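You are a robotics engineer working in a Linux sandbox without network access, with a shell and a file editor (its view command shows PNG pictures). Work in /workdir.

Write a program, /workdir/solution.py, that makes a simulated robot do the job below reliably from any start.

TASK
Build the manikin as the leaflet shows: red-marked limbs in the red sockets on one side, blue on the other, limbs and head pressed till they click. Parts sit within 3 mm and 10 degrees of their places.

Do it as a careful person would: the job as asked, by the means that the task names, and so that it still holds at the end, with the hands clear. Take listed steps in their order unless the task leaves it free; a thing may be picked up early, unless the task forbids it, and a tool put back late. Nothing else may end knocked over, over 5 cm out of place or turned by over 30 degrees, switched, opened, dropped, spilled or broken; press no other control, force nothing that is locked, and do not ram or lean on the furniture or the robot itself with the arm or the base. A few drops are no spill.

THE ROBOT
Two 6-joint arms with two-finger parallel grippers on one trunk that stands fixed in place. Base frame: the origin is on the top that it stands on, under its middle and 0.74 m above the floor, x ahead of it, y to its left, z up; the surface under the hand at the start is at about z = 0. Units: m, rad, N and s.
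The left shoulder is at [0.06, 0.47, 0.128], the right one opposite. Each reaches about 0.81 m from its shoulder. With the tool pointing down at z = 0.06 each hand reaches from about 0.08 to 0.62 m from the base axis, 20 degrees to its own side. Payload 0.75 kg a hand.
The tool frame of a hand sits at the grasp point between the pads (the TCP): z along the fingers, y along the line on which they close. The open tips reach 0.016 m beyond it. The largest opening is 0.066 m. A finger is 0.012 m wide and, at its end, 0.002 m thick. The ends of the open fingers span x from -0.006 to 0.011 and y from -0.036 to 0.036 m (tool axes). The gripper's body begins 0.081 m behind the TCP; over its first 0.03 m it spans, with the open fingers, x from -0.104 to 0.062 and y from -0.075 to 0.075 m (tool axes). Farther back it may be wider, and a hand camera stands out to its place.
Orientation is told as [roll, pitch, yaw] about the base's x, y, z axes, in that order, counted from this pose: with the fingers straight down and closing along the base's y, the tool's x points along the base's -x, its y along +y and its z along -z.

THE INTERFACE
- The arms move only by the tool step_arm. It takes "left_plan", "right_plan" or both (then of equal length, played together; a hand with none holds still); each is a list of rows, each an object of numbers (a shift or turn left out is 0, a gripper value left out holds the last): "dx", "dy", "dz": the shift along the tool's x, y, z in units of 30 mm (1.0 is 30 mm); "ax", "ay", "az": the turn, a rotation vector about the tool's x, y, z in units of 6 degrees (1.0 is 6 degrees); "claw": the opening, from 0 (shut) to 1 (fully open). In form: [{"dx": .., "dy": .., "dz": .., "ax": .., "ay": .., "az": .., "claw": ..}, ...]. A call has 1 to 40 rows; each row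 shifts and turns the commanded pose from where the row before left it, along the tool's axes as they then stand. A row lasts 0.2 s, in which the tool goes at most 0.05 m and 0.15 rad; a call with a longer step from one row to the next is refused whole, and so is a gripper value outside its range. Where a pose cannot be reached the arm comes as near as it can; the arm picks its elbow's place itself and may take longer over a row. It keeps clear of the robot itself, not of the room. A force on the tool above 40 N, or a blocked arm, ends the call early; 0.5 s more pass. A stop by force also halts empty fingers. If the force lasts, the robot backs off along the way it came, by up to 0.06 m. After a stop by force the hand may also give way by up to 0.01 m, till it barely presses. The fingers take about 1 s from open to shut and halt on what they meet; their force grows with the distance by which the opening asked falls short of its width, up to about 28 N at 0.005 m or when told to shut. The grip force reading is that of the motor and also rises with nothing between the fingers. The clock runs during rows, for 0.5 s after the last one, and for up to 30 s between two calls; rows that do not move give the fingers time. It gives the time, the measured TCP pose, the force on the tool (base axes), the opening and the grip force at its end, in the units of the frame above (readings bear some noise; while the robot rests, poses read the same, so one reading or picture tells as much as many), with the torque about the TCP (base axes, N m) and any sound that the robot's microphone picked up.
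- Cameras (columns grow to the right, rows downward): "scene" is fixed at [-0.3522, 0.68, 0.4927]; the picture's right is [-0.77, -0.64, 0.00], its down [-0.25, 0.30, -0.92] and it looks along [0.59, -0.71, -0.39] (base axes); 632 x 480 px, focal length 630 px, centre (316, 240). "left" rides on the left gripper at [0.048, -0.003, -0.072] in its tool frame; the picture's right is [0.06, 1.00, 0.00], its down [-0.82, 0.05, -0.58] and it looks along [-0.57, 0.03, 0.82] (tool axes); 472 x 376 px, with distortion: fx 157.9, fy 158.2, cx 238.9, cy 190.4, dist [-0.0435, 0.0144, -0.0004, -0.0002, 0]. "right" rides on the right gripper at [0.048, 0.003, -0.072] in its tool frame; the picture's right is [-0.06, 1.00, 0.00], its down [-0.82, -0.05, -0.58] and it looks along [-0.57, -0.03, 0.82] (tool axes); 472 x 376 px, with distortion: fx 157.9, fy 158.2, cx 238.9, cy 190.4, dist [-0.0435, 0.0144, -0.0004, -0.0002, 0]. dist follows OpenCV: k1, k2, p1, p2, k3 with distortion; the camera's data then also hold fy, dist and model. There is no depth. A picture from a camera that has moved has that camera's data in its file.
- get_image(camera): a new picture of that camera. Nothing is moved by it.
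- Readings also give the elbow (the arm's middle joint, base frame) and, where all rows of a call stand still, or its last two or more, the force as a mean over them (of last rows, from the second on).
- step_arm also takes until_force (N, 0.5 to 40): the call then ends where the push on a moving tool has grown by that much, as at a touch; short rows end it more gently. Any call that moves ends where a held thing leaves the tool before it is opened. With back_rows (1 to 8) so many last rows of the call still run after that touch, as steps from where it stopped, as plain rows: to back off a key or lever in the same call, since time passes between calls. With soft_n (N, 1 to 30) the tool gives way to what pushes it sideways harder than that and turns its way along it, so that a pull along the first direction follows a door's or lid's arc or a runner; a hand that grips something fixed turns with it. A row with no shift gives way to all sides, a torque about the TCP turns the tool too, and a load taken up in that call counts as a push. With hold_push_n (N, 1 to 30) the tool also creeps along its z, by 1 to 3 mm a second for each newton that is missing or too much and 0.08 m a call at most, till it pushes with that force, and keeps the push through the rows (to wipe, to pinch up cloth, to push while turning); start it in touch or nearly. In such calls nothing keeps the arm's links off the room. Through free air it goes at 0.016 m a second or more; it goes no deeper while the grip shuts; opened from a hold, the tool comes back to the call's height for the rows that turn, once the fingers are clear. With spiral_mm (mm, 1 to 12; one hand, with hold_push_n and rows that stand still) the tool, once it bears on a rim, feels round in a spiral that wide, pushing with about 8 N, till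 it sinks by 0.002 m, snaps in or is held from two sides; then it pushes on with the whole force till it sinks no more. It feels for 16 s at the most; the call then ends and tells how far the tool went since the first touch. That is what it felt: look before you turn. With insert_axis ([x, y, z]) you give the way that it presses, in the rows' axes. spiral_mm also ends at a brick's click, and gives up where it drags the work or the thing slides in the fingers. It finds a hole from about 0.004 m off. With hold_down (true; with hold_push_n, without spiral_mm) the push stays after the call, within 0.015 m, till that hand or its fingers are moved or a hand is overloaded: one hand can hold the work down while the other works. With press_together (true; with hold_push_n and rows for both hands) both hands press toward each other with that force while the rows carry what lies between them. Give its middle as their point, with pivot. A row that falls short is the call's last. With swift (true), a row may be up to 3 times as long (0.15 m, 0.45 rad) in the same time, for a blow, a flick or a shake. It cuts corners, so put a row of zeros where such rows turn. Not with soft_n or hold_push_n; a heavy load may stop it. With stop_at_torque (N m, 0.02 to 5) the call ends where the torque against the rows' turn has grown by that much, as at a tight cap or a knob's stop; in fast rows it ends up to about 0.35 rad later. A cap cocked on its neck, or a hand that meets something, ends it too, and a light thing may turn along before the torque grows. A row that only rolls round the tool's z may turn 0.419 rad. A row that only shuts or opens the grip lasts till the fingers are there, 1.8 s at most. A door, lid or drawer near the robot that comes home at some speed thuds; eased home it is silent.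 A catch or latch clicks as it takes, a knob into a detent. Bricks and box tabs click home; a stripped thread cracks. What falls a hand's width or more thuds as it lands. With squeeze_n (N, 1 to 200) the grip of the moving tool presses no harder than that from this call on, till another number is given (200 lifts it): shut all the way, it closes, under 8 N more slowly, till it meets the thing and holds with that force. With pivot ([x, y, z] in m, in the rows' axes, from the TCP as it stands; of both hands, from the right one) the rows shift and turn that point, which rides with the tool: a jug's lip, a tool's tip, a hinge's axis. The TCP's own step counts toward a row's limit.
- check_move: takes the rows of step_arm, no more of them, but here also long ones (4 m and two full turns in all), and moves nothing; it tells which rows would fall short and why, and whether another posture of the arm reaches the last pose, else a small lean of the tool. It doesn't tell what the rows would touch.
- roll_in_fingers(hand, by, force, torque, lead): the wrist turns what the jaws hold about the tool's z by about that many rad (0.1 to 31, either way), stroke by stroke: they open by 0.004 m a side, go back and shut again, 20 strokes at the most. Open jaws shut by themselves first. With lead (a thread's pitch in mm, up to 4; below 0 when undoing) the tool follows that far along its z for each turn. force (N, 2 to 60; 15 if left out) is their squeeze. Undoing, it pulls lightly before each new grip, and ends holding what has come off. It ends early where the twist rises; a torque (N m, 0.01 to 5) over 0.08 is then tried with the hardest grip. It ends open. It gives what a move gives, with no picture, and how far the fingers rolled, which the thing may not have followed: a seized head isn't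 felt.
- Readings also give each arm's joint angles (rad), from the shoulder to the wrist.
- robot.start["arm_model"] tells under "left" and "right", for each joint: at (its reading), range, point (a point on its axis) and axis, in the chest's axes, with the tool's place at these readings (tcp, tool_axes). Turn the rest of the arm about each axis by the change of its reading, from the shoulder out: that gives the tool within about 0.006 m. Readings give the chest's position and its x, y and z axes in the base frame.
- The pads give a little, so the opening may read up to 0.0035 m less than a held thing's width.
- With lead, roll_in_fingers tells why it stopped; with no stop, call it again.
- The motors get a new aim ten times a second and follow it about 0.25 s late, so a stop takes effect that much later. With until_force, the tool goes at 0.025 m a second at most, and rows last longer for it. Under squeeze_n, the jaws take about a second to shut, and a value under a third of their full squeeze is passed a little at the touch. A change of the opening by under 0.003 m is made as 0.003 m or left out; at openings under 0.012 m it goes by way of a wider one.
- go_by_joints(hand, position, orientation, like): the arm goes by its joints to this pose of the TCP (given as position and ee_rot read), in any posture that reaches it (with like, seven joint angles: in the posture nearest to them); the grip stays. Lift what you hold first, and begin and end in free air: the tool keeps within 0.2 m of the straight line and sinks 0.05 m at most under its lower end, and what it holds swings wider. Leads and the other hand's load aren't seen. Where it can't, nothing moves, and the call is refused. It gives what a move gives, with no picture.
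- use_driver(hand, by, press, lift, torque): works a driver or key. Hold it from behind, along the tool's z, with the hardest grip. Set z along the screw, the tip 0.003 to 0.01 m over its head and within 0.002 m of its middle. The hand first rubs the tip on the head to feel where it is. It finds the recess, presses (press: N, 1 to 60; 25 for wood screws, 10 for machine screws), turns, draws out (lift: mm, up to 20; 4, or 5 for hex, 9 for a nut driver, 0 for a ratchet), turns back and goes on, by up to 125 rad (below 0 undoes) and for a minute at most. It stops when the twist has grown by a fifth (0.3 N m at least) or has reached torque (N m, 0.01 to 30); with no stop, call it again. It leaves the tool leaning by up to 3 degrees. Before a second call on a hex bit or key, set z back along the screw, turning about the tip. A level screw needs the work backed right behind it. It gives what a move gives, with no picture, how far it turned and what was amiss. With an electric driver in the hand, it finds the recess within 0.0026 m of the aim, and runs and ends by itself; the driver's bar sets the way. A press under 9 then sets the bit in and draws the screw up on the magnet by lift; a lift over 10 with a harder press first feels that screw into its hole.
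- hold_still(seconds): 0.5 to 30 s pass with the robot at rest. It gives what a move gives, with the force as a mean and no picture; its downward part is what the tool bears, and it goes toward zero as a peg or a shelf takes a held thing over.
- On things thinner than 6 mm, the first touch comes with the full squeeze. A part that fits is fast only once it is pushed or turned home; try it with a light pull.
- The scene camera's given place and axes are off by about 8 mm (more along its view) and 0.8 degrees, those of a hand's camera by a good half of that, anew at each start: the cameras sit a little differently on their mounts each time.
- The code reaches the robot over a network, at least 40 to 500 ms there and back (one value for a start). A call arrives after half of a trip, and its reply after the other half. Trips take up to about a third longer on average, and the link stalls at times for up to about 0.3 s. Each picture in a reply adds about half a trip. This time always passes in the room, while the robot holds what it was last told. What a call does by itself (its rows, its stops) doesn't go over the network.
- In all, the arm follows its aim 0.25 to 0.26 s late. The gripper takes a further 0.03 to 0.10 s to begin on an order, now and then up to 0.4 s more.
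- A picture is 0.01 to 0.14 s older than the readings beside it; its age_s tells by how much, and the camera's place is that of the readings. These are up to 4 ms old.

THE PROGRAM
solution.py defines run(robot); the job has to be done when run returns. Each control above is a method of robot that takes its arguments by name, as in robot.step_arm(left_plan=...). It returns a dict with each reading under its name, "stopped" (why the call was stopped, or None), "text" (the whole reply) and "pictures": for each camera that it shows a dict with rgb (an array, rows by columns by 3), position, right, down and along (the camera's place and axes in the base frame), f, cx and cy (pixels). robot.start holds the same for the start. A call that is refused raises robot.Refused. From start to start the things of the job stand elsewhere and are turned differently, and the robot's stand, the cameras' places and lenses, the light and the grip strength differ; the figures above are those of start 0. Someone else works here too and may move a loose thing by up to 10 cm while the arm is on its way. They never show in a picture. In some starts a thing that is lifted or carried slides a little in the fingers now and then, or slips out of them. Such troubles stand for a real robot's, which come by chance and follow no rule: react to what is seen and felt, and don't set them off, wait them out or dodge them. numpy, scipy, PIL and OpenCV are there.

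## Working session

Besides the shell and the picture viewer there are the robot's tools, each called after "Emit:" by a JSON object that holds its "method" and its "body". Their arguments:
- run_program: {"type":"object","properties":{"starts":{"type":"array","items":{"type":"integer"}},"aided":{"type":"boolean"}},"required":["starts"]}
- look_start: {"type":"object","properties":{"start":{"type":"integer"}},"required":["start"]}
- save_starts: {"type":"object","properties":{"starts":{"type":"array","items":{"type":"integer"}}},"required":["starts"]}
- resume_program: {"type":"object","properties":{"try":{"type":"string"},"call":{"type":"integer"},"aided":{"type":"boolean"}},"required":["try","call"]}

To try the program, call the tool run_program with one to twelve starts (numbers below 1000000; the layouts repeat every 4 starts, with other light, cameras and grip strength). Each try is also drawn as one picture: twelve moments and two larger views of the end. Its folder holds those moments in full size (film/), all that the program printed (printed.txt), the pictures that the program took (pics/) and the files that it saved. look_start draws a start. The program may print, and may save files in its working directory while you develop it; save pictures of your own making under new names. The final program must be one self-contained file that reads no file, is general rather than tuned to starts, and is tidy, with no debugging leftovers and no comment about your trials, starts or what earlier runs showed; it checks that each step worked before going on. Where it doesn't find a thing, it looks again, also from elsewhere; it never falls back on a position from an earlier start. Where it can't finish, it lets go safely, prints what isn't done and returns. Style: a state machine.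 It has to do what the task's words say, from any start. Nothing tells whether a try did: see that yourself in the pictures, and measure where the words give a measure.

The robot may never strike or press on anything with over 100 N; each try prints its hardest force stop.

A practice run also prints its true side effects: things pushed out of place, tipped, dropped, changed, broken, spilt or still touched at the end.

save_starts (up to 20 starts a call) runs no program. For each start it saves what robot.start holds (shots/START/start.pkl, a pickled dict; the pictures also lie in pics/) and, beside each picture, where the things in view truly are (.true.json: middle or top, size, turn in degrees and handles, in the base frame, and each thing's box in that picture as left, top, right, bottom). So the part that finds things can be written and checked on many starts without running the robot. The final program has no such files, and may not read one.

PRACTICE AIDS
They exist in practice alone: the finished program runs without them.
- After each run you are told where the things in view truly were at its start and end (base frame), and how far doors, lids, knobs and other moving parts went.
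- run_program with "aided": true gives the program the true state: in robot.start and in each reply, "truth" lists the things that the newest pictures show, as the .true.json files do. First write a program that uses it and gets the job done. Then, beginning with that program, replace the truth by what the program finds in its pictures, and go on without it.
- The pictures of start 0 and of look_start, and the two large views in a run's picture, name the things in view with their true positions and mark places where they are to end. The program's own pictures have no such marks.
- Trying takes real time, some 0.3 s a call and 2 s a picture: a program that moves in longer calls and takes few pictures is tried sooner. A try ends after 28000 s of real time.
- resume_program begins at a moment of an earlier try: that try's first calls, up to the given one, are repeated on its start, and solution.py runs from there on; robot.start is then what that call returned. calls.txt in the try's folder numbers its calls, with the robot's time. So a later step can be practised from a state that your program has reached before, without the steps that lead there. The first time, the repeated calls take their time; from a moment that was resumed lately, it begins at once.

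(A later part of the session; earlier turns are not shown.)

```bash
cd /workdir && cat src/27_find.py src/30_arm.py src/35_plan.py
```

```text
# ---------------------------------------------------------------- finding things on the table

CELL = 0.005
FIELD = np.array([(-0.2, -0.5, CELL), (0.68, 0.5, 0.16)])       # corners of the space that is searched
FOUND = 0.2     # how well a thing has to fit to count as found
YAWS = {"leaflet": range(-140, -39, 2), "pelvis": range(-180, 0, 8), "waist": [0], "head": [0], "neck": [0]}


def free_pixels(view):
    """1 where the picture is not filled by the hand's own fingers."""
    mask = np.ones(view.rgb.shape[:2], np.float32)
    for corners in finger_outlines(view):
        cv2.fillConvexPoly(mask, np.round(corners).astype(np.int32), 0)
    return mask


def measure_cast(views):
    """The tint of one camera's views, from the colour of the table."""
    points = np.mgrid[0:0.4:0.01, -0.35:0.35:0.01, 0:1].reshape(3, -1).T
    logs = []
    for view in views:
        x, y = np.round(view.project(points[view.contains(points)])).astype(int).T
        logs.append(np.log(view.rgb[y, x][free_pixels(view)[y, x] > 0] + 10.0))
    colours = -np.diff(np.vstack(logs))
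    return np.median(colours[colours[:, 0] < np.quantile(colours[:, 0], 0.8)], 0) - TABLE_COLOUR


def has_moved(thing, view, scene):
    """Whether the table shows where the foot of a thing should be."""
    solid = max(thing.solids, key=lambda solid: solid.volume)
    points = solid.surface(0.004)
    points = points[apply(thing.pose, points)[:, 2] < 0.025]
    points = points[::1 + len(points) // 300]
    outward = unit((points @ solid.planes[:, :3].T + solid.planes[:, 3] > -0.001) @ solid.planes[:, :3])
    points = apply(thing.pose, points - 0.005 * outward)
    points = points[view.contains(points) & (norm(points - view.pose[:3, 3]) < 0.6)]
    points = points[unhidden(view.pose[:3, 3], points, scene + hand_things(view.tool, view.opening) + view.other_arm)]
    return len(points) > 30 and sample(likeness(view, "table"), view.project(points)[None]).mean() > 0.06


def agreement(views, points):
    """For a 2-D array of points, the share of the views in which each looks wooden, red and blue."""
    total = np.zeros((*points.shape[:2], 4), np.float32)
    for view in views:
        wooden = np.max([likeness(view, material) for material in ("wood", "holder", "base")], 0)
        layers = np.dstack([wooden, likeness(view, "red"), likeness(view, "blue"), np.ones_like(wooden)]) * free_pixels(view)[..., None]
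        for rows in (slice(first, first + 16) for first in range(0, len(points), 16)):
            local = apply(inv(view.pose), points[rows]).astype(np.float32)
            weights = np.maximum(unit(local)[..., 2:] - 0.3, 0) / norm(local)[..., None] ** 2
            total[rows] += cv2.remap(layers, view.pixels(local).astype(np.float32), None, cv2.INTER_LINEAR) * weights
    return total[..., :3] / (total[..., 3:] + 1.5)


def marks_merit(thing, views):
    """From -1 to 1, how much more the coloured marks of a thing show their own colour than the other."""
    merits = [sign * np.subtract(*agreement(views, apply(thing.pose, [0.8 * solid.vertices + 0.2 * solid.middle]))[0, :, 1:].T).mean()
              for solid in thing.solids for sign, colour in ((1, "red"), (-1, "blue")) if solid.material == colour]
    return np.mean(merits) if merits else 0.0


def probes(thing):
    """Points in and around a thing, the first of them low and deep; for each a layer of the field, its value and a weight."""
    corners = apply(thing.pose, thing.corners)
    low, high = np.maximum(corners.min(0) - 0.012, (-1, -1, CELL)), np.minimum(corners.max(0) + 0.012, (1, 1, FIELD[1, 2] - CELL))
    strength = 0.94
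    if thing.name == "leaflet":     # paper looks half like wood, and only its lower front is seen from all round
        high, strength = np.minimum(high, (1, -0.07, 0.015)), 0.75
    points = np.random.default_rng(0).uniform(low, high, (4000, 3))
    points = points[np.abs(thing.distance(points)) < 0.015][:300]
    points = points[np.argsort(thing.distance(points) + 0.2 * points[:, 2])]
    eyes = (low + high) / 2 + loft([(0.45, 0.1), (0.35, 0.3)], sides=7) - (0, 0.3 * (strength < 0.9), 0)
    covered = strength * np.mean([~unhidden(eye, 2 * points - eye, [thing]) for eye in eyes], 0)
    groups = [(points, np.zeros(len(points), int), covered, np.full(len(points), 1 / len(points) / covered.var()))]
    groups += [(apply(thing.pose, [solid.middle]), [layer], [1.0], [0.1]) for solid in thing.solids
               for layer, colour in ((1, "red"), (2, "blue")) if solid.material == colour]
    return [np.concatenate(column) for column in zip(*groups)]


class Field:
    """What the views agree on, cell by cell."""

    def __init__(self, views):
        self.views, self.scene = views, []
        self.points = np.stack(np.meshgrid(*[np.arange(low, high, CELL) for low, high in FIELD.T], indexing="ij"), -1, dtype=np.float32)
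        self.values = agreement(views, self.points.reshape(len(self.points), -1, 3)).reshape(self.points.shape)

    def claim(self, thing):
        """Leaves what a thing fills out of later searches."""
        for points, values in zip(self.points, self.values):
            cells = (values[..., 0] > 0.25) & (norm(points - apply(thing.pose, thing.middle)) < thing.radius + 0.01)
            if cells.any():
                values[cells] *= (thing.distance(points[cells]) > 0.005)[:, None]
        self.scene.append(thing)

    def guesses(self, thing, yaws):
        """Poses that suit a thing that is shifted and turned on the table, each with its misfit; the best come first."""
        points, layers, values, weights = probes(thing)
        anchor = points[0] * (1, 1, 0)
        cells = np.argwhere(self.values[:, :, round(points[0, 2] / CELL) - 1, 0] > 0.55 * values[0])
        strides = np.array(self.values.strides) // self.values.itemsize
        offsets = [np.round((points - anchor) @ rot(UP * yaw).T / CELL - UP).astype(int) @ strides[:3] + layers for yaw in yaws]
        misfits = np.array([np.concatenate([(self.values.take(some[:, None] + offset, mode="clip") - values) ** 2 @ weights
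                                            for some in np.array_split(cells @ strides[:2], 20)]) for offset in offsets])
        turns = np.array([rot(UP * yaw) @ (apply(thing.pose, thing.middle) - anchor) for yaw in yaws])
        middles = FIELD[0, :2] + CELL * cells + turns[:, None, :2]
        while misfits.min(initial=np.inf) < np.inf:
            turn, cell = np.unravel_index(misfits.argmin(), misfits.shape)
            yield misfits[turn, cell], flat_pose(*(FIELD[0, :2] + CELL * cells[cell]), 0, yaws[turn]) @ pose(-anchor) @ thing.pose
            misfits[(norm(middles - middles[turn, cell]) < 0.03) & (np.cos(yaws - yaws[turn]) > -0.3)[:, None]] = np.inf

    def views_of(self, thing):
        """The nearest views that show a thing."""
        middle = apply(thing.pose, [thing.middle])
        views = [view for view in self.views
                 if view.contains(middle, 15)[0] and unhidden(view.pose[:3, 3], middle, view.fingers + self.scene)[0]]
        return sorted(views, key=lambda view: norm(view.pose[:3, 3] - middle[0]))[:8]

    def find(self, thing):
        """The best fit of a thing that rests on the table as it is posed, but anywhere."""
        best = Fit(thing.pose, 0.0, 0)
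        for _, where in islice(self.guesses(thing, np.array(YAWS.get(thing.name, range(0, 360, 8))) * DEG), 4):
            views = self.views_of(thing.at(where))
            found = fit([(thing.at(where), spread_of(3, 0.7, 0.01, 5), thing.middle)], views, [], (2, 1, 0.8))[0]
            found = found._replace(score=found.score + 0.2 * marks_merit(thing.at(found.pose), views))
            best = max(best, found, key=lambda fit: fit.score)
        return best


# ---------------------------------------------------------------- moving an arm

FULL_OPENING = 0.066
STIFFNESS = np.array([90, 205, 220, 45, 95, 30])        # of each joint, in N m a radian
FRICTION = np.array([0.25, 0.33, 0.42, 0.15, 0.12, 0.22]) * DEG       # how far each joint trails its aim


def step_row(A, B):
    step = inv(A) @ B
    values = np.r_[step[:3, 3] / 0.03, rotvec(step[:3, :3]) / (6 * DEG)]
    return dict(zip(("dx", "dy", "dz", "ax", "ay", "az"), map(float, values)))


def eased(steps):
    """Shares of a way that is so many full steps long, with short steps at both ends."""
    count = int(np.ceil(steps)) + min(3, int(2 * steps))
    speeds = np.minimum(np.minimum(np.arange(1, count + 1), np.arange(count, 0, -1)), 2.5) if count else np.ones(1)
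    return np.cumsum(speeds) / speeds.sum()


class Link:
    """The robot, and all that it has heard."""

    def __init__(self, robot):
        self.robot, self.sounds = robot, []
        self.arms = [Arm(self, side) for side in SIDES]

    def call(self, control, **arguments):
        try:
            return getattr(self.robot, control)(**arguments)
        except self.robot.Refused as refusal:
            raise Trouble(f"the robot refuses: {refusal}")

    def step(self, **arguments):
        reply = self.call("step_arm", **arguments)
        self.sounds += [line for line in reply["text"].splitlines() if line.startswith("heard")]
        for arm in self.arms:       # a resting arm creeps, too
            arm.read(reply)
        return reply


class Arm:
    """Moves one arm along paths of joint readings, making up for its sag and friction."""

    def __init__(self, link, side):
        self.link, self.side = link, side
        self.rig = Rig(link.robot.start, side)
        self.chain = self.rig.chain
        self.read(link.robot.start)
        self.rest = self.q          # where it would come to rest without friction
        self.sent = None            # where it was sent, while something may hold it back
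        self.load = None            # the thing in the fingers, posed in the tool's frame

    def read(self, reply):
        position, angles, joints, self.opening, self.force = (
            reply[f"{self.side}_{key}"] for key in ("position", "ee_rot", "joint angles", "gripper_width", "ft_force"))
        self.q = self.chain.refined(np.array(joints)[self.chain.used], pose(position, aim(angles[2], -angles[1], angles[0])))
        self.stopped = reply.get("stopped")

    @property
    def goal(self):
        return self.q if self.sent is None else self.sent

    @property
    def tool(self):
        return self.rig.tool(self.q)

    def sag(self, q):
        T, points, axes = self.chain.forward(q)
        levers = np.cross(axes, T[:3, 3] - 0.12 * T[:3, 2] - points)[:, 2]
        return levers * (0, 0.036, 0.029, 0.09, 0.035, 0)

    def send(self, rows, **options):
        """Plays rows; tells whether all of them were played."""
        reply = self.link.step(**{self.side + "_plan": rows}, **options)
        if self.load and (self.opening < 0.006 or "left the tool" in reply["text"]):
            lost, self.load, self.sent, self.rest = self.load, None, None, self.q
            raise Trouble(f"the {lost.name} has slipped out of the fingers")
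        return not self.stopped and "out of reach" not in reply["text"]

    def follow(self, path, touching=False):
        """Passes one set of joint readings a row; tells whether all the rows were played.

        In free air the next move starts from where the arm has got to; in touch, from where it was sent.
        """
        for first in range(0, len(path), 38):
            before = self.goal
            lag = self.rest - before
            aims = [before + self.sag(before) + lag]
            for q in path[first:first + 38]:
                lag = np.clip(lag + q - before, -FRICTION, FRICTION)
                aims.append(q + self.sag(q) + lag)
                before = q
            poses = [self.chain.forward(q)[0] for q in aims]
            done = self.send([step_row(a, b) for a, b in zip(poses, poses[1:])] + [{}])
            self.sent = before if done and touching else None
            self.rest = self.goal + lag * done
            if not done:
                return False
        return True

    def line(self, target, step):
        """Joint readings along the straight way to the target, or None."""
        q = self.goal
        start, path = self.rig.tool(q), []
        way = gap(target, start)
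        for share in eased(max(norm(way[:3]) / step, norm(way[3:]) / min(0.12, 5 * step))):
            q = self.rig.solve(between(start, target, share), q)
            if q is None:
                return None
            path.append(q)
        return path

    def move(self, target, step=0.01, touching=False):
        path = self.line(target, step)
        return path is not None and self.follow(path, touching)

    def legs(self, corners, step):
        """Joint readings along straight ways from corner to corner, easing in and out of each."""
        path = []
        for start, goal in zip(corners, corners[1:]):
            tools = [self.rig.tool(q) for q in np.linspace(start, goal, 9)]
            ways = np.array([gap(a, b) for a, b in zip(tools, tools[1:])])
            pace = max(8 * norm(ways[:, :3]).max() / step, 8 * norm(ways[:, 3:]).max() / 0.12, np.abs(goal - start).max() / 0.16)
            path += [start + share * (goal - start) for share in eased(pace) if pace]
        return path

    def settle(self, target, tolerance=0.0007, tries=6):
        """Creeps up on a pose nearby; gives the distance that is left."""
        for turn in range(tries + 1):
            miss = gap(target, self.tool)
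            left = max(norm(miss[:3] * (1, 1, 0.6)), 0.05 * norm(miss[3:]))
            if left < tolerance * (1 + 0.1 * turn) or turn == tries or not self.move(target):
                return left

    def lean(self, q, point, force):
        """Aims so far beyond these joint readings that the hand presses straight down on a point with that force."""
        _, points, axes = self.rig.true.forward(q)
        goal = q + np.cross(axes, point - points) @ (-force * UP) / STIFFNESS
        return self.follow(np.linspace(self.goal, goal, int(np.abs(goal - self.goal).max() / 0.04) + 3)[1:], True)

    def grip(self, opening, **options):
        self.send([{"claw": float(np.clip(opening / FULL_OPENING, 0, 1))}, {}], **options)

    def look(self):
        picture = self.link.call("get_image", camera=self.side)["pictures"][self.side]
        return View(picture, self.rig, self.q, self.opening)


# ---------------------------------------------------------------- keeping clear

LINK_RADII = (0.075, 0.06, 0.04, 0.04)      # pedestal, upper arm, forearm, wrist
SWEEP = np.array([0.6, 0.6, 0.5, 0.25, 0.25, 0.12])       # how far each joint swings the hand, in m a radian
WIDE = 0.04     # clearances are not told beyond this
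ROOMY = 0.015   # room enough for an arm on its way
AMPLE = 0.01    # room enough for fingers that are placed with care


def link_ends(rig, q):
    tool, points, _ = rig.true.forward(q)
    return tool, np.array([points[1] * (1, 1, 0), points[1], points[2], points[4], tool[:3, 3] - 0.15 * tool[:3, 2]])


def arm_things(rig, q, opening):
    """A whole arm as things that are in the way."""
    tool, ends = link_ends(rig, q)
    links = [Solid(np.vstack([ball(a, radius), ball(b, radius)])[::5], "robot")
             for a, b, radius in zip(ends, ends[1:], LINK_RADII)]
    return hand_things(tool, opening) + [Thing("camera", HAND_CAMERA, tool, 0.012), Thing("arm", links, pose(), 0.02)]


class Room:
    """The space that one arm has, with its fingers at some opening and perhaps a load (posed in the tool's frame)."""

    def __init__(self, rig, things):
        self.rig, self.hand, self.opening = rig, [], 0.0
        self.points = np.vstack([apply(thing.pose, thing.skin()) for thing in things])
        self.tree = cKDTree(self.points)

    def having(self, opening, load=None):
        room = copy(self)
        room.hand = [(T, solid, 0.0) for T in finger_poses(opening) for solid in FINGER]
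        room.hand += [(pose(), solid, 0.003) for solid in PALM + HAND_CAMERA]
        room.hand += [(load.pose, solid, 0.0) for solid in load.solids] if load else []
        room.opening = opening
        return room

    def hand_clearance(self, tool, extra=()):
        near = self.points[self.tree.query_ball_point(apply(tool, (0, 0, -0.04)), 0.17 + WIDE, return_sorted=False)]
        least = WIDE
        for T, solid, pad in self.hand:
            T = tool @ T
            offsets = near - apply(T, solid.middle)
            close = near[np.einsum("ij,ij->i", offsets, offsets) < (solid.radius + pad + least) ** 2]
            height = (solid.vertices @ T[2, :3]).min() + T[2, 3] - pad
            least = min(least, 4 * height, height + 0.006)      # the table is where it is thought to be
            if len(close):
                least = min(least, solid.distance((close - T[:3, 3]) @ T[:3, :3]).min() - pad)
            for centres, radius in extra:
                least = min(least, solid.distance((centres - T[:3, 3]) @ T[:3, :3]).min() - radius)
        return least

    def clearance(self, q):
        tool, ends = link_ends(self.rig, q)
        balls = [np.linspace(a, b, n) for a, b, n in zip(ends, ends[1:], (3, 7, 9, 3))]
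        least = min(norm(balls[3][:, None] - balls[i]).min() - LINK_RADII[i] - LINK_RADII[3] for i in (0, 1))
        least = min(least, norm((ends[3] - ends[1])[:2]) - 0.08)     # over its own shoulder the wrist is hard to steer
        for centres, radius in zip(balls[1:], LINK_RADII[1:]):
            distance = self.tree.query(centres, distance_upper_bound=radius + WIDE + 0.01)[0]
            least = min(least, distance.min() - radius - 0.008, centres[:, 2].min() - radius - 0.008)
        if norm(tool[:3, 3]) < 0.22:        # the robot refuses to bring its fingers near its trunk, as it reckons them
            for finger in hand_things(self.rig.chain.forward(q)[0], self.opening)[:2]:
                least = min(least, 2 * (norm(apply(finger.pose, finger.skin())[:, :2]).min() - 0.064))
        return min(least, self.hand_clearance(tool, list(zip(balls[:2], LINK_RADII))))

    def porch(self, q):
        """The joint readings with the most room that a short straight way from these leads to, without getting tighter."""
        tool, here = self.rig.tool(q), self.clearance(q)
        side, back, best = tool[:3, 1], -tool[:3, 2], (here, q)
        for direction in unit([UP, back, UP + back, back * (1, 1, 0), UP + side, UP - side]) if here < ROOMY else []:
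            step = q
            for distance in np.arange(0.01, 0.085, 0.01):
                step = self.rig.solve(shifted(tool, distance * direction), step)
                room = -1 if step is None else self.clearance(step)
                if room < here - 0.001:
                    break
                best = max(best, (min(room, ROOMY + 0.004) - 0.02 * distance, step), key=lambda entry: entry[0])
        return best[1]

    def reach(self, start, goal, margin):
        """How much of the straight way between two joint readings keeps the margin, as a share."""
        length, share, good = max(np.abs(goal - start) @ SWEEP, 1e-6), 0.0, 0.0
        while True:
            q = start + share * (goal - start)
            spare = self.clearance(q) - margin(q)
            if spare < 0 or share == 1:
                return good if spare < 0 else 1.0
            good, share = share, min(1.0, share + (1.5 * spare + 0.008) / length)

    def route(self, start, goal):
        """Corners of a free way between two joint readings, or None; two random trees grow till they meet."""
        ends = [(q, self.clearance(q) - 0.001) for q in (start, goal)]

        def margin(q):
            return min(ROOMY, *(least + 0.05 * np.abs(q - end) @ SWEEP for end, least in ends))

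        if self.reach(start, goal, margin) == 1:
            return [start, goal]
        random = np.random.default_rng(0)
        trees = [[[start]], [[goal]]]

        def grow(tree, towards):
            way = min(tree, key=lambda way: np.abs(way[-1] - towards) @ SWEEP)
            share = self.reach(way[-1], towards, margin)
            tree.append(way + [way[-1] + share * (towards - way[-1])])
            return share

        for turn in range(240):
            this, that = trees[turn % 2], trees[1 - turn % 2]
            towards = start + random.random() * (goal - start) + random.normal(size=6) * (0.25 + turn / 300)
            if grow(this, np.clip(towards + (0, -0.25, -0.1, 0, 0, 0), *self.rig.limits.T)) > 0 and grow(that, this[-1][-1]) == 1:
                way, corners = trees[0][-1] + trees[1][-1][-2::-1], [start]
                while len(way) > 1:
                    far = next(i for i in range(len(way) - 1, 0, -1) if i == 1 or self.reach(way[0], way[i], margin) == 1)
                    way = way[far:]
                    corners.append(way[0])
                return corners
        return None
```

```bash
cd /workdir && cat src/40_grasp.py src/45_look.py src/50_shop.py
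```

```text
# ---------------------------------------------------------------- choosing a grasp

# Ways to hold a part, in millimetres and degrees: a point between the pads, the part's width there, how far up the pads
# that point lies, the fingers' headings and tilts about an axis of the part, and what clearance it is worth to avoid them.
Hold = namedtuple("Hold", "point width depth headings tilts cost axis", defaults=(0, UP))
Grasp = namedtuple("Grasp", "tool width cost")      # the tool's pose in the part's frame, and the width between the pads
Way = namedtuple("Way", "merit postures")


class Part:
    """How a part is taken and where it goes, in millimetres and degrees."""

    def __init__(self, host, place, rise, holds, push, firm=16, give=9, entry=8, clicks=False, holder=None, round_=False):
        self.host, self.place = host, pose(np.array(place) / 1000)      # the place is in the host's frame
        self.rise = rise / 1000         # how far above its place it is just free
        self.holds = holds
        self.push = push                # a point to push on, how far the fingers reach over it, and their tilts
        self.firm = firm                # how many newtons it can be pressed with while it is held
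        self.give = give / 1000         # how far the arm may be held back before the part counts as blocked
        self.entry = entry / 1000       # how deep it has to go to be surely in
        self.clicks, self.holder = clicks, holder
        self.turns = [pose(rotation=rot(UP * a * DEG)) for a in (range(0, 360, 15) if round_ else [0])]

    def grasps(self):
        for point, width, depth, headings, tilts, cost, axis in self.holds:
            for heading, tilt in product(headings, tilts):
                R = rot(np.cross(UP, unit(axis))) @ aim(heading * DEG, tilt * DEG)
                yield Grasp(pose((point - R @ (4, 0, depth)) / 1000, R), width / 1000, cost / 1000)

    def pushes(self):
        """Tool poses, in the part's frame, at which the underside of the shut fingers lies on it."""
        point, over, tilts = self.push
        for heading, tilt in product(AROUND, tilts):
            R = aim(heading * DEG, tilt * DEG)
            yield pose((point - R @ (10 + 0.19 * over, 0, 16 - over)) / 1000, R)


AROUND = range(0, 360, 10)
IN_BEND = [*range(74, 135, 10), *range(254, 315, 10)]       # across its bend the pads would swing the blue leg round
BLUE_KNEE = Hold((-4.3, -6.4, 74.5), 18, 9, IN_BEND, (45, 52, 60, 68), axis=(-15, 7, 113))
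ON_FOOT = ((0, -9, 8.7), 0, (30, 40, 50, 60))
PARTS = {       # in the order of the leaflet
    "red leg": Part("stand", (-19.4, -4.5, 19.5), 12, [Hold((0.4, 2.9, 72), 18, 10, AROUND, (52, 60, 68, 76))],
                    ON_FOOT, firm=22, clicks=True, holder="red holder"),
    "blue leg": Part("stand", (34.1, -12.6, 19.5), 12, [BLUE_KNEE, BLUE_KNEE._replace(headings=AROUND, cost=4)],
                     ON_FOOT, firm=22, clicks=True, holder="blue holder"),
    "pelvis": Part("stand", (0, 0, 160.5), 136.5, [Hold((0, 0, 15), 39, 7, (0, 180), range(42, 62, 3))],
                   ((14, 0, 32), 0, (40, 60))),
    "waist": Part("stand", (0, 0, 193), 104, [Hold((0, 0, 11), 34, 9, [0], (35, 42, 50))],
                  ((11, 0, 18), 0, (40, 60)), round_=True),
    "chest": Part("stand", (0, 0, 211), 86, [Hold((0, 0, 38), 42, 6, (0, 180), range(15, 65, 2))],
                  ((11, 0, 57), 0, (40, 60))),
    "neck": Part("stand", (0, 0, 269), 28, [Hold((0, 0, 10), 20, 10, [0], (20, 28, 36))],
                 ((8, 0, 15), 0, (40, 60)), round_=True),
    "head": Part("stand", (0, 0, 284), 13, [Hold((0, 0, 23), 33, 7, [0], (20, 30, 40, 50))],
                 ((0, 0, 40), 12, [79]), firm=4, entry=3.5, clicks=True, round_=True),
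    "blue arm": Part("chest", (33.1, 0, 43), 14.5, [Hold((8.5, -1.7, 11), 19, 9, range(160, 201, 5), range(20, 71, 10))],
                     ((8.5, -1.7, 19.1), 7, [79]), firm=10, give=6, clicks=True, holder="blue holder"),
    "red arm": Part("chest", (-33.1, 0, 43), 14.5, [Hold((-2, -0.8, 11), 19, 9, range(-20, 21, 5), range(70, 101, 5))],
                    ((-2, -0.8, 19.3), 7, [79]), give=6, clicks=True, holder="red holder"),
}
STOWED = {"red leg": pose((0.045, 0, 0.02)), "blue leg": pose((-0.045, 0, 0.02), rot((0, -0.04, 0))),       # in their holders
          "red arm": pose((-0.04, 0, 0.105), rot((0, -0.02, 0))), "blue arm": pose((0.04, 0, 0.105), rot((0, 0.02, 0)))}
PLAY = 0.018        # how much wider than a part the fingers come at it
SLACK = 0.005       # how much wider than a part the fingers leave it
BACK = pose((0, 0, -0.045))
NO_WAY = Way(-1.0, None)


def clear_way(stops, enough):
    """The better way through (room, tool pose) stops, if all are clear and its merit is enough.

    The merit is the least clearance, less something for joints that are near a limit or a dead point.
    """
    best, rig = NO_WAY, stops[0][0].rig
    options = [rig.postures(tool) for _, tool in stops]
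    for q in sorted(options[0], key=lambda q: abs(q[3])) if all(options) else []:
        way = [q]
        for choices in options[1:]:
            way.append(min(choices, key=lambda q: np.abs(q - way[-1]).max()))
        way = np.array(way)
        bend, leeway = np.abs(way[:, 4]).min(), np.minimum(way - rig.limits[:, 0], rig.limits[:, 1] - way).min()
        if bend < 0.15 or np.abs(np.diff(way, axis=0)).max() > 0.8:
            continue
        cost = 0.0002 * abs(q[3]) + 0.003 * max(0.0, 0.7 - bend) + 0.02 * max(0.0, 0.2 - leeway)
        least, needed = AMPLE, max(-0.003, enough + cost, best.merit + cost)
        for (room, _), q in zip(stops, way):
            least = min(least, room.clearance(q)) if least > needed else least
        if least > needed:
            best = Way(least - cost, way)
    return best


def best_way(options, enough=-1.0):
    """Of several (label, stops), the label and the way with the most merit."""
    best = None, NO_WAY
    for label, stops in options:
        way = clear_way(stops, max(enough, best[1].merit))
        best = (label, way) if way.merit > best[1].merit else best
    return best


def picking(room, tool, width):
    """Stops of taking a part, in a room without that part."""
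    around, holding = room.having(width + PLAY), room.having(width)
    return [(around, tool @ BACK), (around, between(tool, tool @ BACK, 0.5)), (around, tool), (holding, shifted(tool, UP * 0.035))]


def placing(room, tool, width, rise):
    """Stops of lowering a part to its place and leaving it, in a room without that part."""
    around, holding = room.having(width + SLACK), room.having(width)
    return ([(holding, shifted(tool, UP * height)) for height in np.linspace(rise + 0.015, 0.005, int(rise / 0.03) + 2)]
            + [(around, between(tool, tool @ BACK, share)) for share in (0, 0.5, 1)])


# ---------------------------------------------------------------- choosing where to look from

# Places of the left hand above all things, with its heading, tilt and spin; the right hand takes their mirror images.
OUTLOOKS = ((0.28, 0.22, 0.35, -140, -10, 0), (0.40, 0.34, 0.35, -170, -10, 0), (0.42, 0.50, 0.35, -80, 10, 0),
            (0.48, 0.44, 0.35, -90, 40, 40), (0.30, 0.46, 0.35, -70, 70, 40), (0.36, 0.48, 0.38, -20, 70, 20),
            (0.24, 0.36, 0.35, -70, 30, 60), (0.22, 0.10, 0.36, -50, 30, 0), (0.06, 0.10, 0.35, 60, -10, 40),
            (0.06, 0.04, 0.35, -30, 60, -60), (0.06, 0.08, 0.35, -40, 10, -40), (0.06, 0.30, 0.35, -60, 20, -20))
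ASIDE = (0.36, 0.49, 0.35, -100, 10, 0)
UNKNOWN = Thing("unknown", solids((cuboid((120, 620), (-330, 330), (0, 300)), "paper")), pose(), 0.015)


def outlook(rig, x, y, z, heading, tilt, spin):
    mirror = 1 if rig.side == "left" else -1
    return pose((x, mirror * y, z), aim(mirror * heading * DEG, tilt * DEG) @ rot(UP * mirror * spin * DEG))


def looking(rig, eye, target, swing=0.0):
    """The tool pose whose camera stands at the eye and sees the target clear of the fingers."""
    line = target - eye
    R = aim(bearing(line) + swing, np.arctan2(norm(line[:2]), -line[2]) - 12 * DEG)
    return pose(eye - R @ rig.mount[:3, 3], R)


def unhidden(eye, points, things):
    """Which of the points can be seen from the eye."""
    depth, seen = norm(points - eye), np.ones(len(points), bool)
    for thing in things:
        origin, rays = apply(inv(thing.pose), eye), unit(points - eye) @ thing.pose[:3, :3]
        for solid in thing.solids:
            seen &= solid.entry(origin, rays) > depth - 0.002
    return seen


def viewpoints(arm, room, points, things, distances, elevations, other_eyes=()):
    """Joint readings from which the points show, best first: near, unhidden, and across the other lines of sight."""
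    target, found = points.mean(0), []
    for distance, elevation, azimuth in product(distances, np.array(elevations) * DEG, np.arange(0, 360, 15) * DEG):
        line = np.r_[np.cos(elevation) * np.array([np.cos(azimuth), np.sin(azimuth)]), np.sin(elevation)]
        eye = target + distance * line
        across = min([min(norm(np.cross(line, unit(other - target))), 0.85) for other in other_eyes], default=1)
        options = [(q, swing) for swing in (0, -0.5, 0.5) for q in arm.rig.postures(looking(arm.rig, eye, target, swing))
                   if abs(q[4]) > 0.25 and across > 0.3]
        worth = across * np.sqrt(distances[0] / distance) * unhidden(eye, points, things).mean() ** 2 if options else 0
        found += [(worth - 0.1 * np.abs(q - arm.q) @ SWEEP - 0.2 * abs(swing), q) for q, swing in options if worth > 0.15]
    return (q for _, q in sorted(found, key=lambda entry: -entry[0]) if room.clearance(q) > 0.013)


# ---------------------------------------------------------------- what is known, and the moves that rely on it

SEARCH_ORDER = ("leaflet", "stand", "red holder", "blue holder", "chest", "pelvis", "waist", "head", "neck",
                "red leg", "blue leg", "red arm", "blue arm")


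class Shop:
    """The two arms and the things around them."""

    def __init__(self, robot):
        link = Link(robot)
        self.arms, self.sounds = link.arms, link.sounds
        self.things = {name: Thing(name, shape, pose(-UP), 0.012 if name == "leaflet" else 0.004) for name, shape in SHAPES.items()}
        self.things["trunk"] = Thing("trunk", TRUNK, pose(), 0.012)
        self.built, self.stowed = [], list(STOWED)
        for name, where in STOWED.items():
            self.things[name].pose = self.things[PARTS[name].holder].pose @ where

    def other(self, arm):
        return self.arms[1 - self.arms.index(arm)]

    def hands(self):
        return {arm.load.name: arm for arm in self.arms if arm.load}

    def standing(self):
        """The names of what stands on the table by itself."""
        return [name for name in SEARCH_ORDER if name not in [*self.built, *self.stowed, *self.hands()]]

    def scene(self, *left_out):
        loads = {name: arm.load.at(arm.tool @ arm.load.pose) for name, arm in self.hands().items()}
        return [thing for name, thing in {**self.things, **loads}.items() if name not in left_out]

    def obstacles(self, arm):
        other = self.other(arm)
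        return self.scene(arm.load and arm.load.name) + arm_things(other.rig, other.q, other.opening)

    def room(self, arm, more=()):
        return Room(arm.rig, [*self.obstacles(arm), *more]).having(arm.opening, arm.load)

    def borne(self, name):
        """The names of the parts that stand on a thing."""
        return self.built if name == "stand" else [limb for limb in self.stowed if PARTS[limb].holder == name]

    def laden(self, name, left_out=()):
        """A thing together with what it bears."""
        return joined(self.things[name], [self.things[part] for part in self.borne(name) if part not in left_out])

    def put(self, name, where):
        """Notes a thing's pose; what it bears goes with it."""
        change = where @ inv(self.things[name].pose)
        for part in self.borne(name):
            self.things[part].pose = change @ self.things[part].pose
        self.things[name].pose = where

    def place_of(self, name):
        return self.things[PARTS[name].host].pose @ PARTS[name].place

    def look(self, arm):
        view, other = arm.look(), self.other(arm)
        view.other_arm = arm_things(other.rig, other.q, other.opening)
        view.tools = {arm: view.tool, other: other.tool}
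        return view

    def locate(self, views):
        """Finds anew all that stands on the table; gives the names of what doesn't show."""
        field, missing = Field(views), []
        for name in self.standing():
            self.put(name, pose())
            found = field.find(self.laden(name))
            self.put(name, found.pose if found.score > FOUND else pose(-UP))
            if found.score > FOUND:
                field.claim(self.laden(name))
            else:
                missing.append(name)
        return missing

    def refit(self, views, spreads, wide=None, focus=None):
        """Corrects the poses of the named things, which may be in a hand; gives the names of those that don't fit.

        The first of them is searched for within the wide spread, if there is one.
        """
        guesses, hands = [], self.hands()
        for view in views:
            view.then = {name: view.tools[arm] @ inv(arm.tool) for name, arm in hands.items()}
        for name, spread in spreads.items():
            if name in hands:
                arm = hands[name]
                guesses.append((arm.load.at(arm.tool @ arm.load.pose), spread, inv(arm.load.pose)[:3, 3]))
            else:
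                guesses.append((self.laden(name, spreads), spread, np.zeros(3)))
        scene = self.scene(*spreads, *(part for name in spreads for part in self.borne(name)))
        if wide is not None:
            found = search(guesses[0], views, scene + [guess[0] for guess in guesses[1:]], wide)
            guesses[0] = (guesses[0][0].at(found.pose), *guesses[0][1:])
        fits = dict(zip(spreads, fit(guesses, views, scene, focus=focus)))
        for name in sorted((name for name in fits if fits[name].score > FITS), key=lambda name: name in PARTS):
            if name in hands:
                hands[name].load.pose = inv(hands[name].tool) @ fits[name].pose
            else:
                self.put(name, fits[name].pose)
        return [name for name in fits if fits[name].score <= FITS]

    def watch(self):
        """Looks whether all things still stand where they stood."""
        views = [self.look(arm) for arm in self.arms]
        for name in self.standing():
            if name != "leaflet" and any(has_moved(self.things[name], view, self.scene(name)) for view in views):
                raise Trouble(f"the {name} has been moved")

    def travel(self, arm, q, watchful=False):
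        """Takes the arm to these joint readings on a free way; tells whether it got there."""
        goal = arm.rig.tool(q)
        for _ in range(3):
            room = self.room(arm)
            corners = room.route(room.porch(arm.q), room.porch(q))
            if corners is None:
                return False
            path = arm.legs([arm.q, corners[0]], 0.012) + arm.legs(corners, 0.035) + arm.legs([corners[-1], q], 0.012)
            near = next((i for i, step in enumerate(path) if norm((arm.rig.tool(step) - goal)[:3, 3]) < 0.15), 0)
            for piece, last in ((path[:near], False), (path[near:], True)) if watchful and near else [(path, True)]:
                if watchful:
                    self.watch()
                if not arm.follow(piece, touching=not last):
                    break
            if arm.stopped:
                raise Trouble(f"the {arm.side} arm has met something")
            if norm(gap(goal, arm.tool) * (1, 1, 1, 0.2, 0.2, 0.2)) < 0.02 and np.abs(arm.q - q).max() < 0.2:
                return True
        return False

    def rise(self, arm):
        """Lifts the hand straight out of the things, leaning it towards its shoulder as far as the reach demands."""
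        tool = arm.tool
        axis = np.cross(unit((tool[:3, 3] - arm.chain.points[1]) * (1, 1, 0)), UP)
        for lean in np.arange(0, 61, 10) * DEG if tool[2, 3] < 0.335 else []:
            path = arm.line(nudged(tool, np.r_[0, 0, 0.345 - tool[2, 3], axis * lean]), 0.02)
            if path is not None:
                arm.follow(path)
                break

    def park(self, arm):
        q = arm.rig.postures(outlook(arm.rig, *ASIDE))[0]
        if np.abs(arm.q - q).max() > 0.15 and not self.travel(arm, q):
            raise Trouble(f"the {arm.side} arm finds no way aside")

    def bring(self, arm, q):
        """Travels watchfully, with the other arm out of the way."""
        self.park(self.other(arm))
        if not self.travel(arm, q, watchful=True):
            raise Trouble(f"the {arm.side} arm finds no free way")

    def open(self, arm, opening):
        """Sets the empty fingers, where there is room for that."""
        if abs(arm.opening - opening) > 0.003:
            room = self.room(arm)
            if min(room.having(width).clearance(arm.q) for width in np.linspace(arm.opening, opening, 5)) < 0.004:
                self.travel(arm, room.porch(arm.q))
                if room.having(opening).clearance(arm.q) < 0.004:
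                    self.park(arm)
            arm.grip(opening)

    def tour(self, arm, jitter):
        """Views from all the outlooks."""
        views = []
        self.open(arm, FULL_OPENING)
        for place in OUTLOOKS + jitter * np.array([0.03, 0.03, 0, 15, 8, 15]):
            if any(self.travel(arm, q) for q in arm.rig.postures(outlook(arm.rig, *place))[:1]):
                arm.send([{}])
                views.append(self.look(arm))
        self.park(arm)
        return views

    def spy(self, arm, target, elevations, eyes=(), keep_clear=()):
        """Up to two close views of a point, from directions that cross."""
        self.open(arm, FULL_OPENING)
        points, views = target + loft([(0, 0.005)], sides=6), []
        for _ in range(2):
            options = viewpoints(arm, self.room(arm, keep_clear), points, self.obstacles(arm), (0.115, 0.15, 0.2), elevations,
                                 [view.pose[:3, 3] for view in views] or eyes)
            if any(self.travel(arm, q) for q in islice(options, 4)):
                arm.send([{}])
                views.append(self.look(arm))
        return views
```

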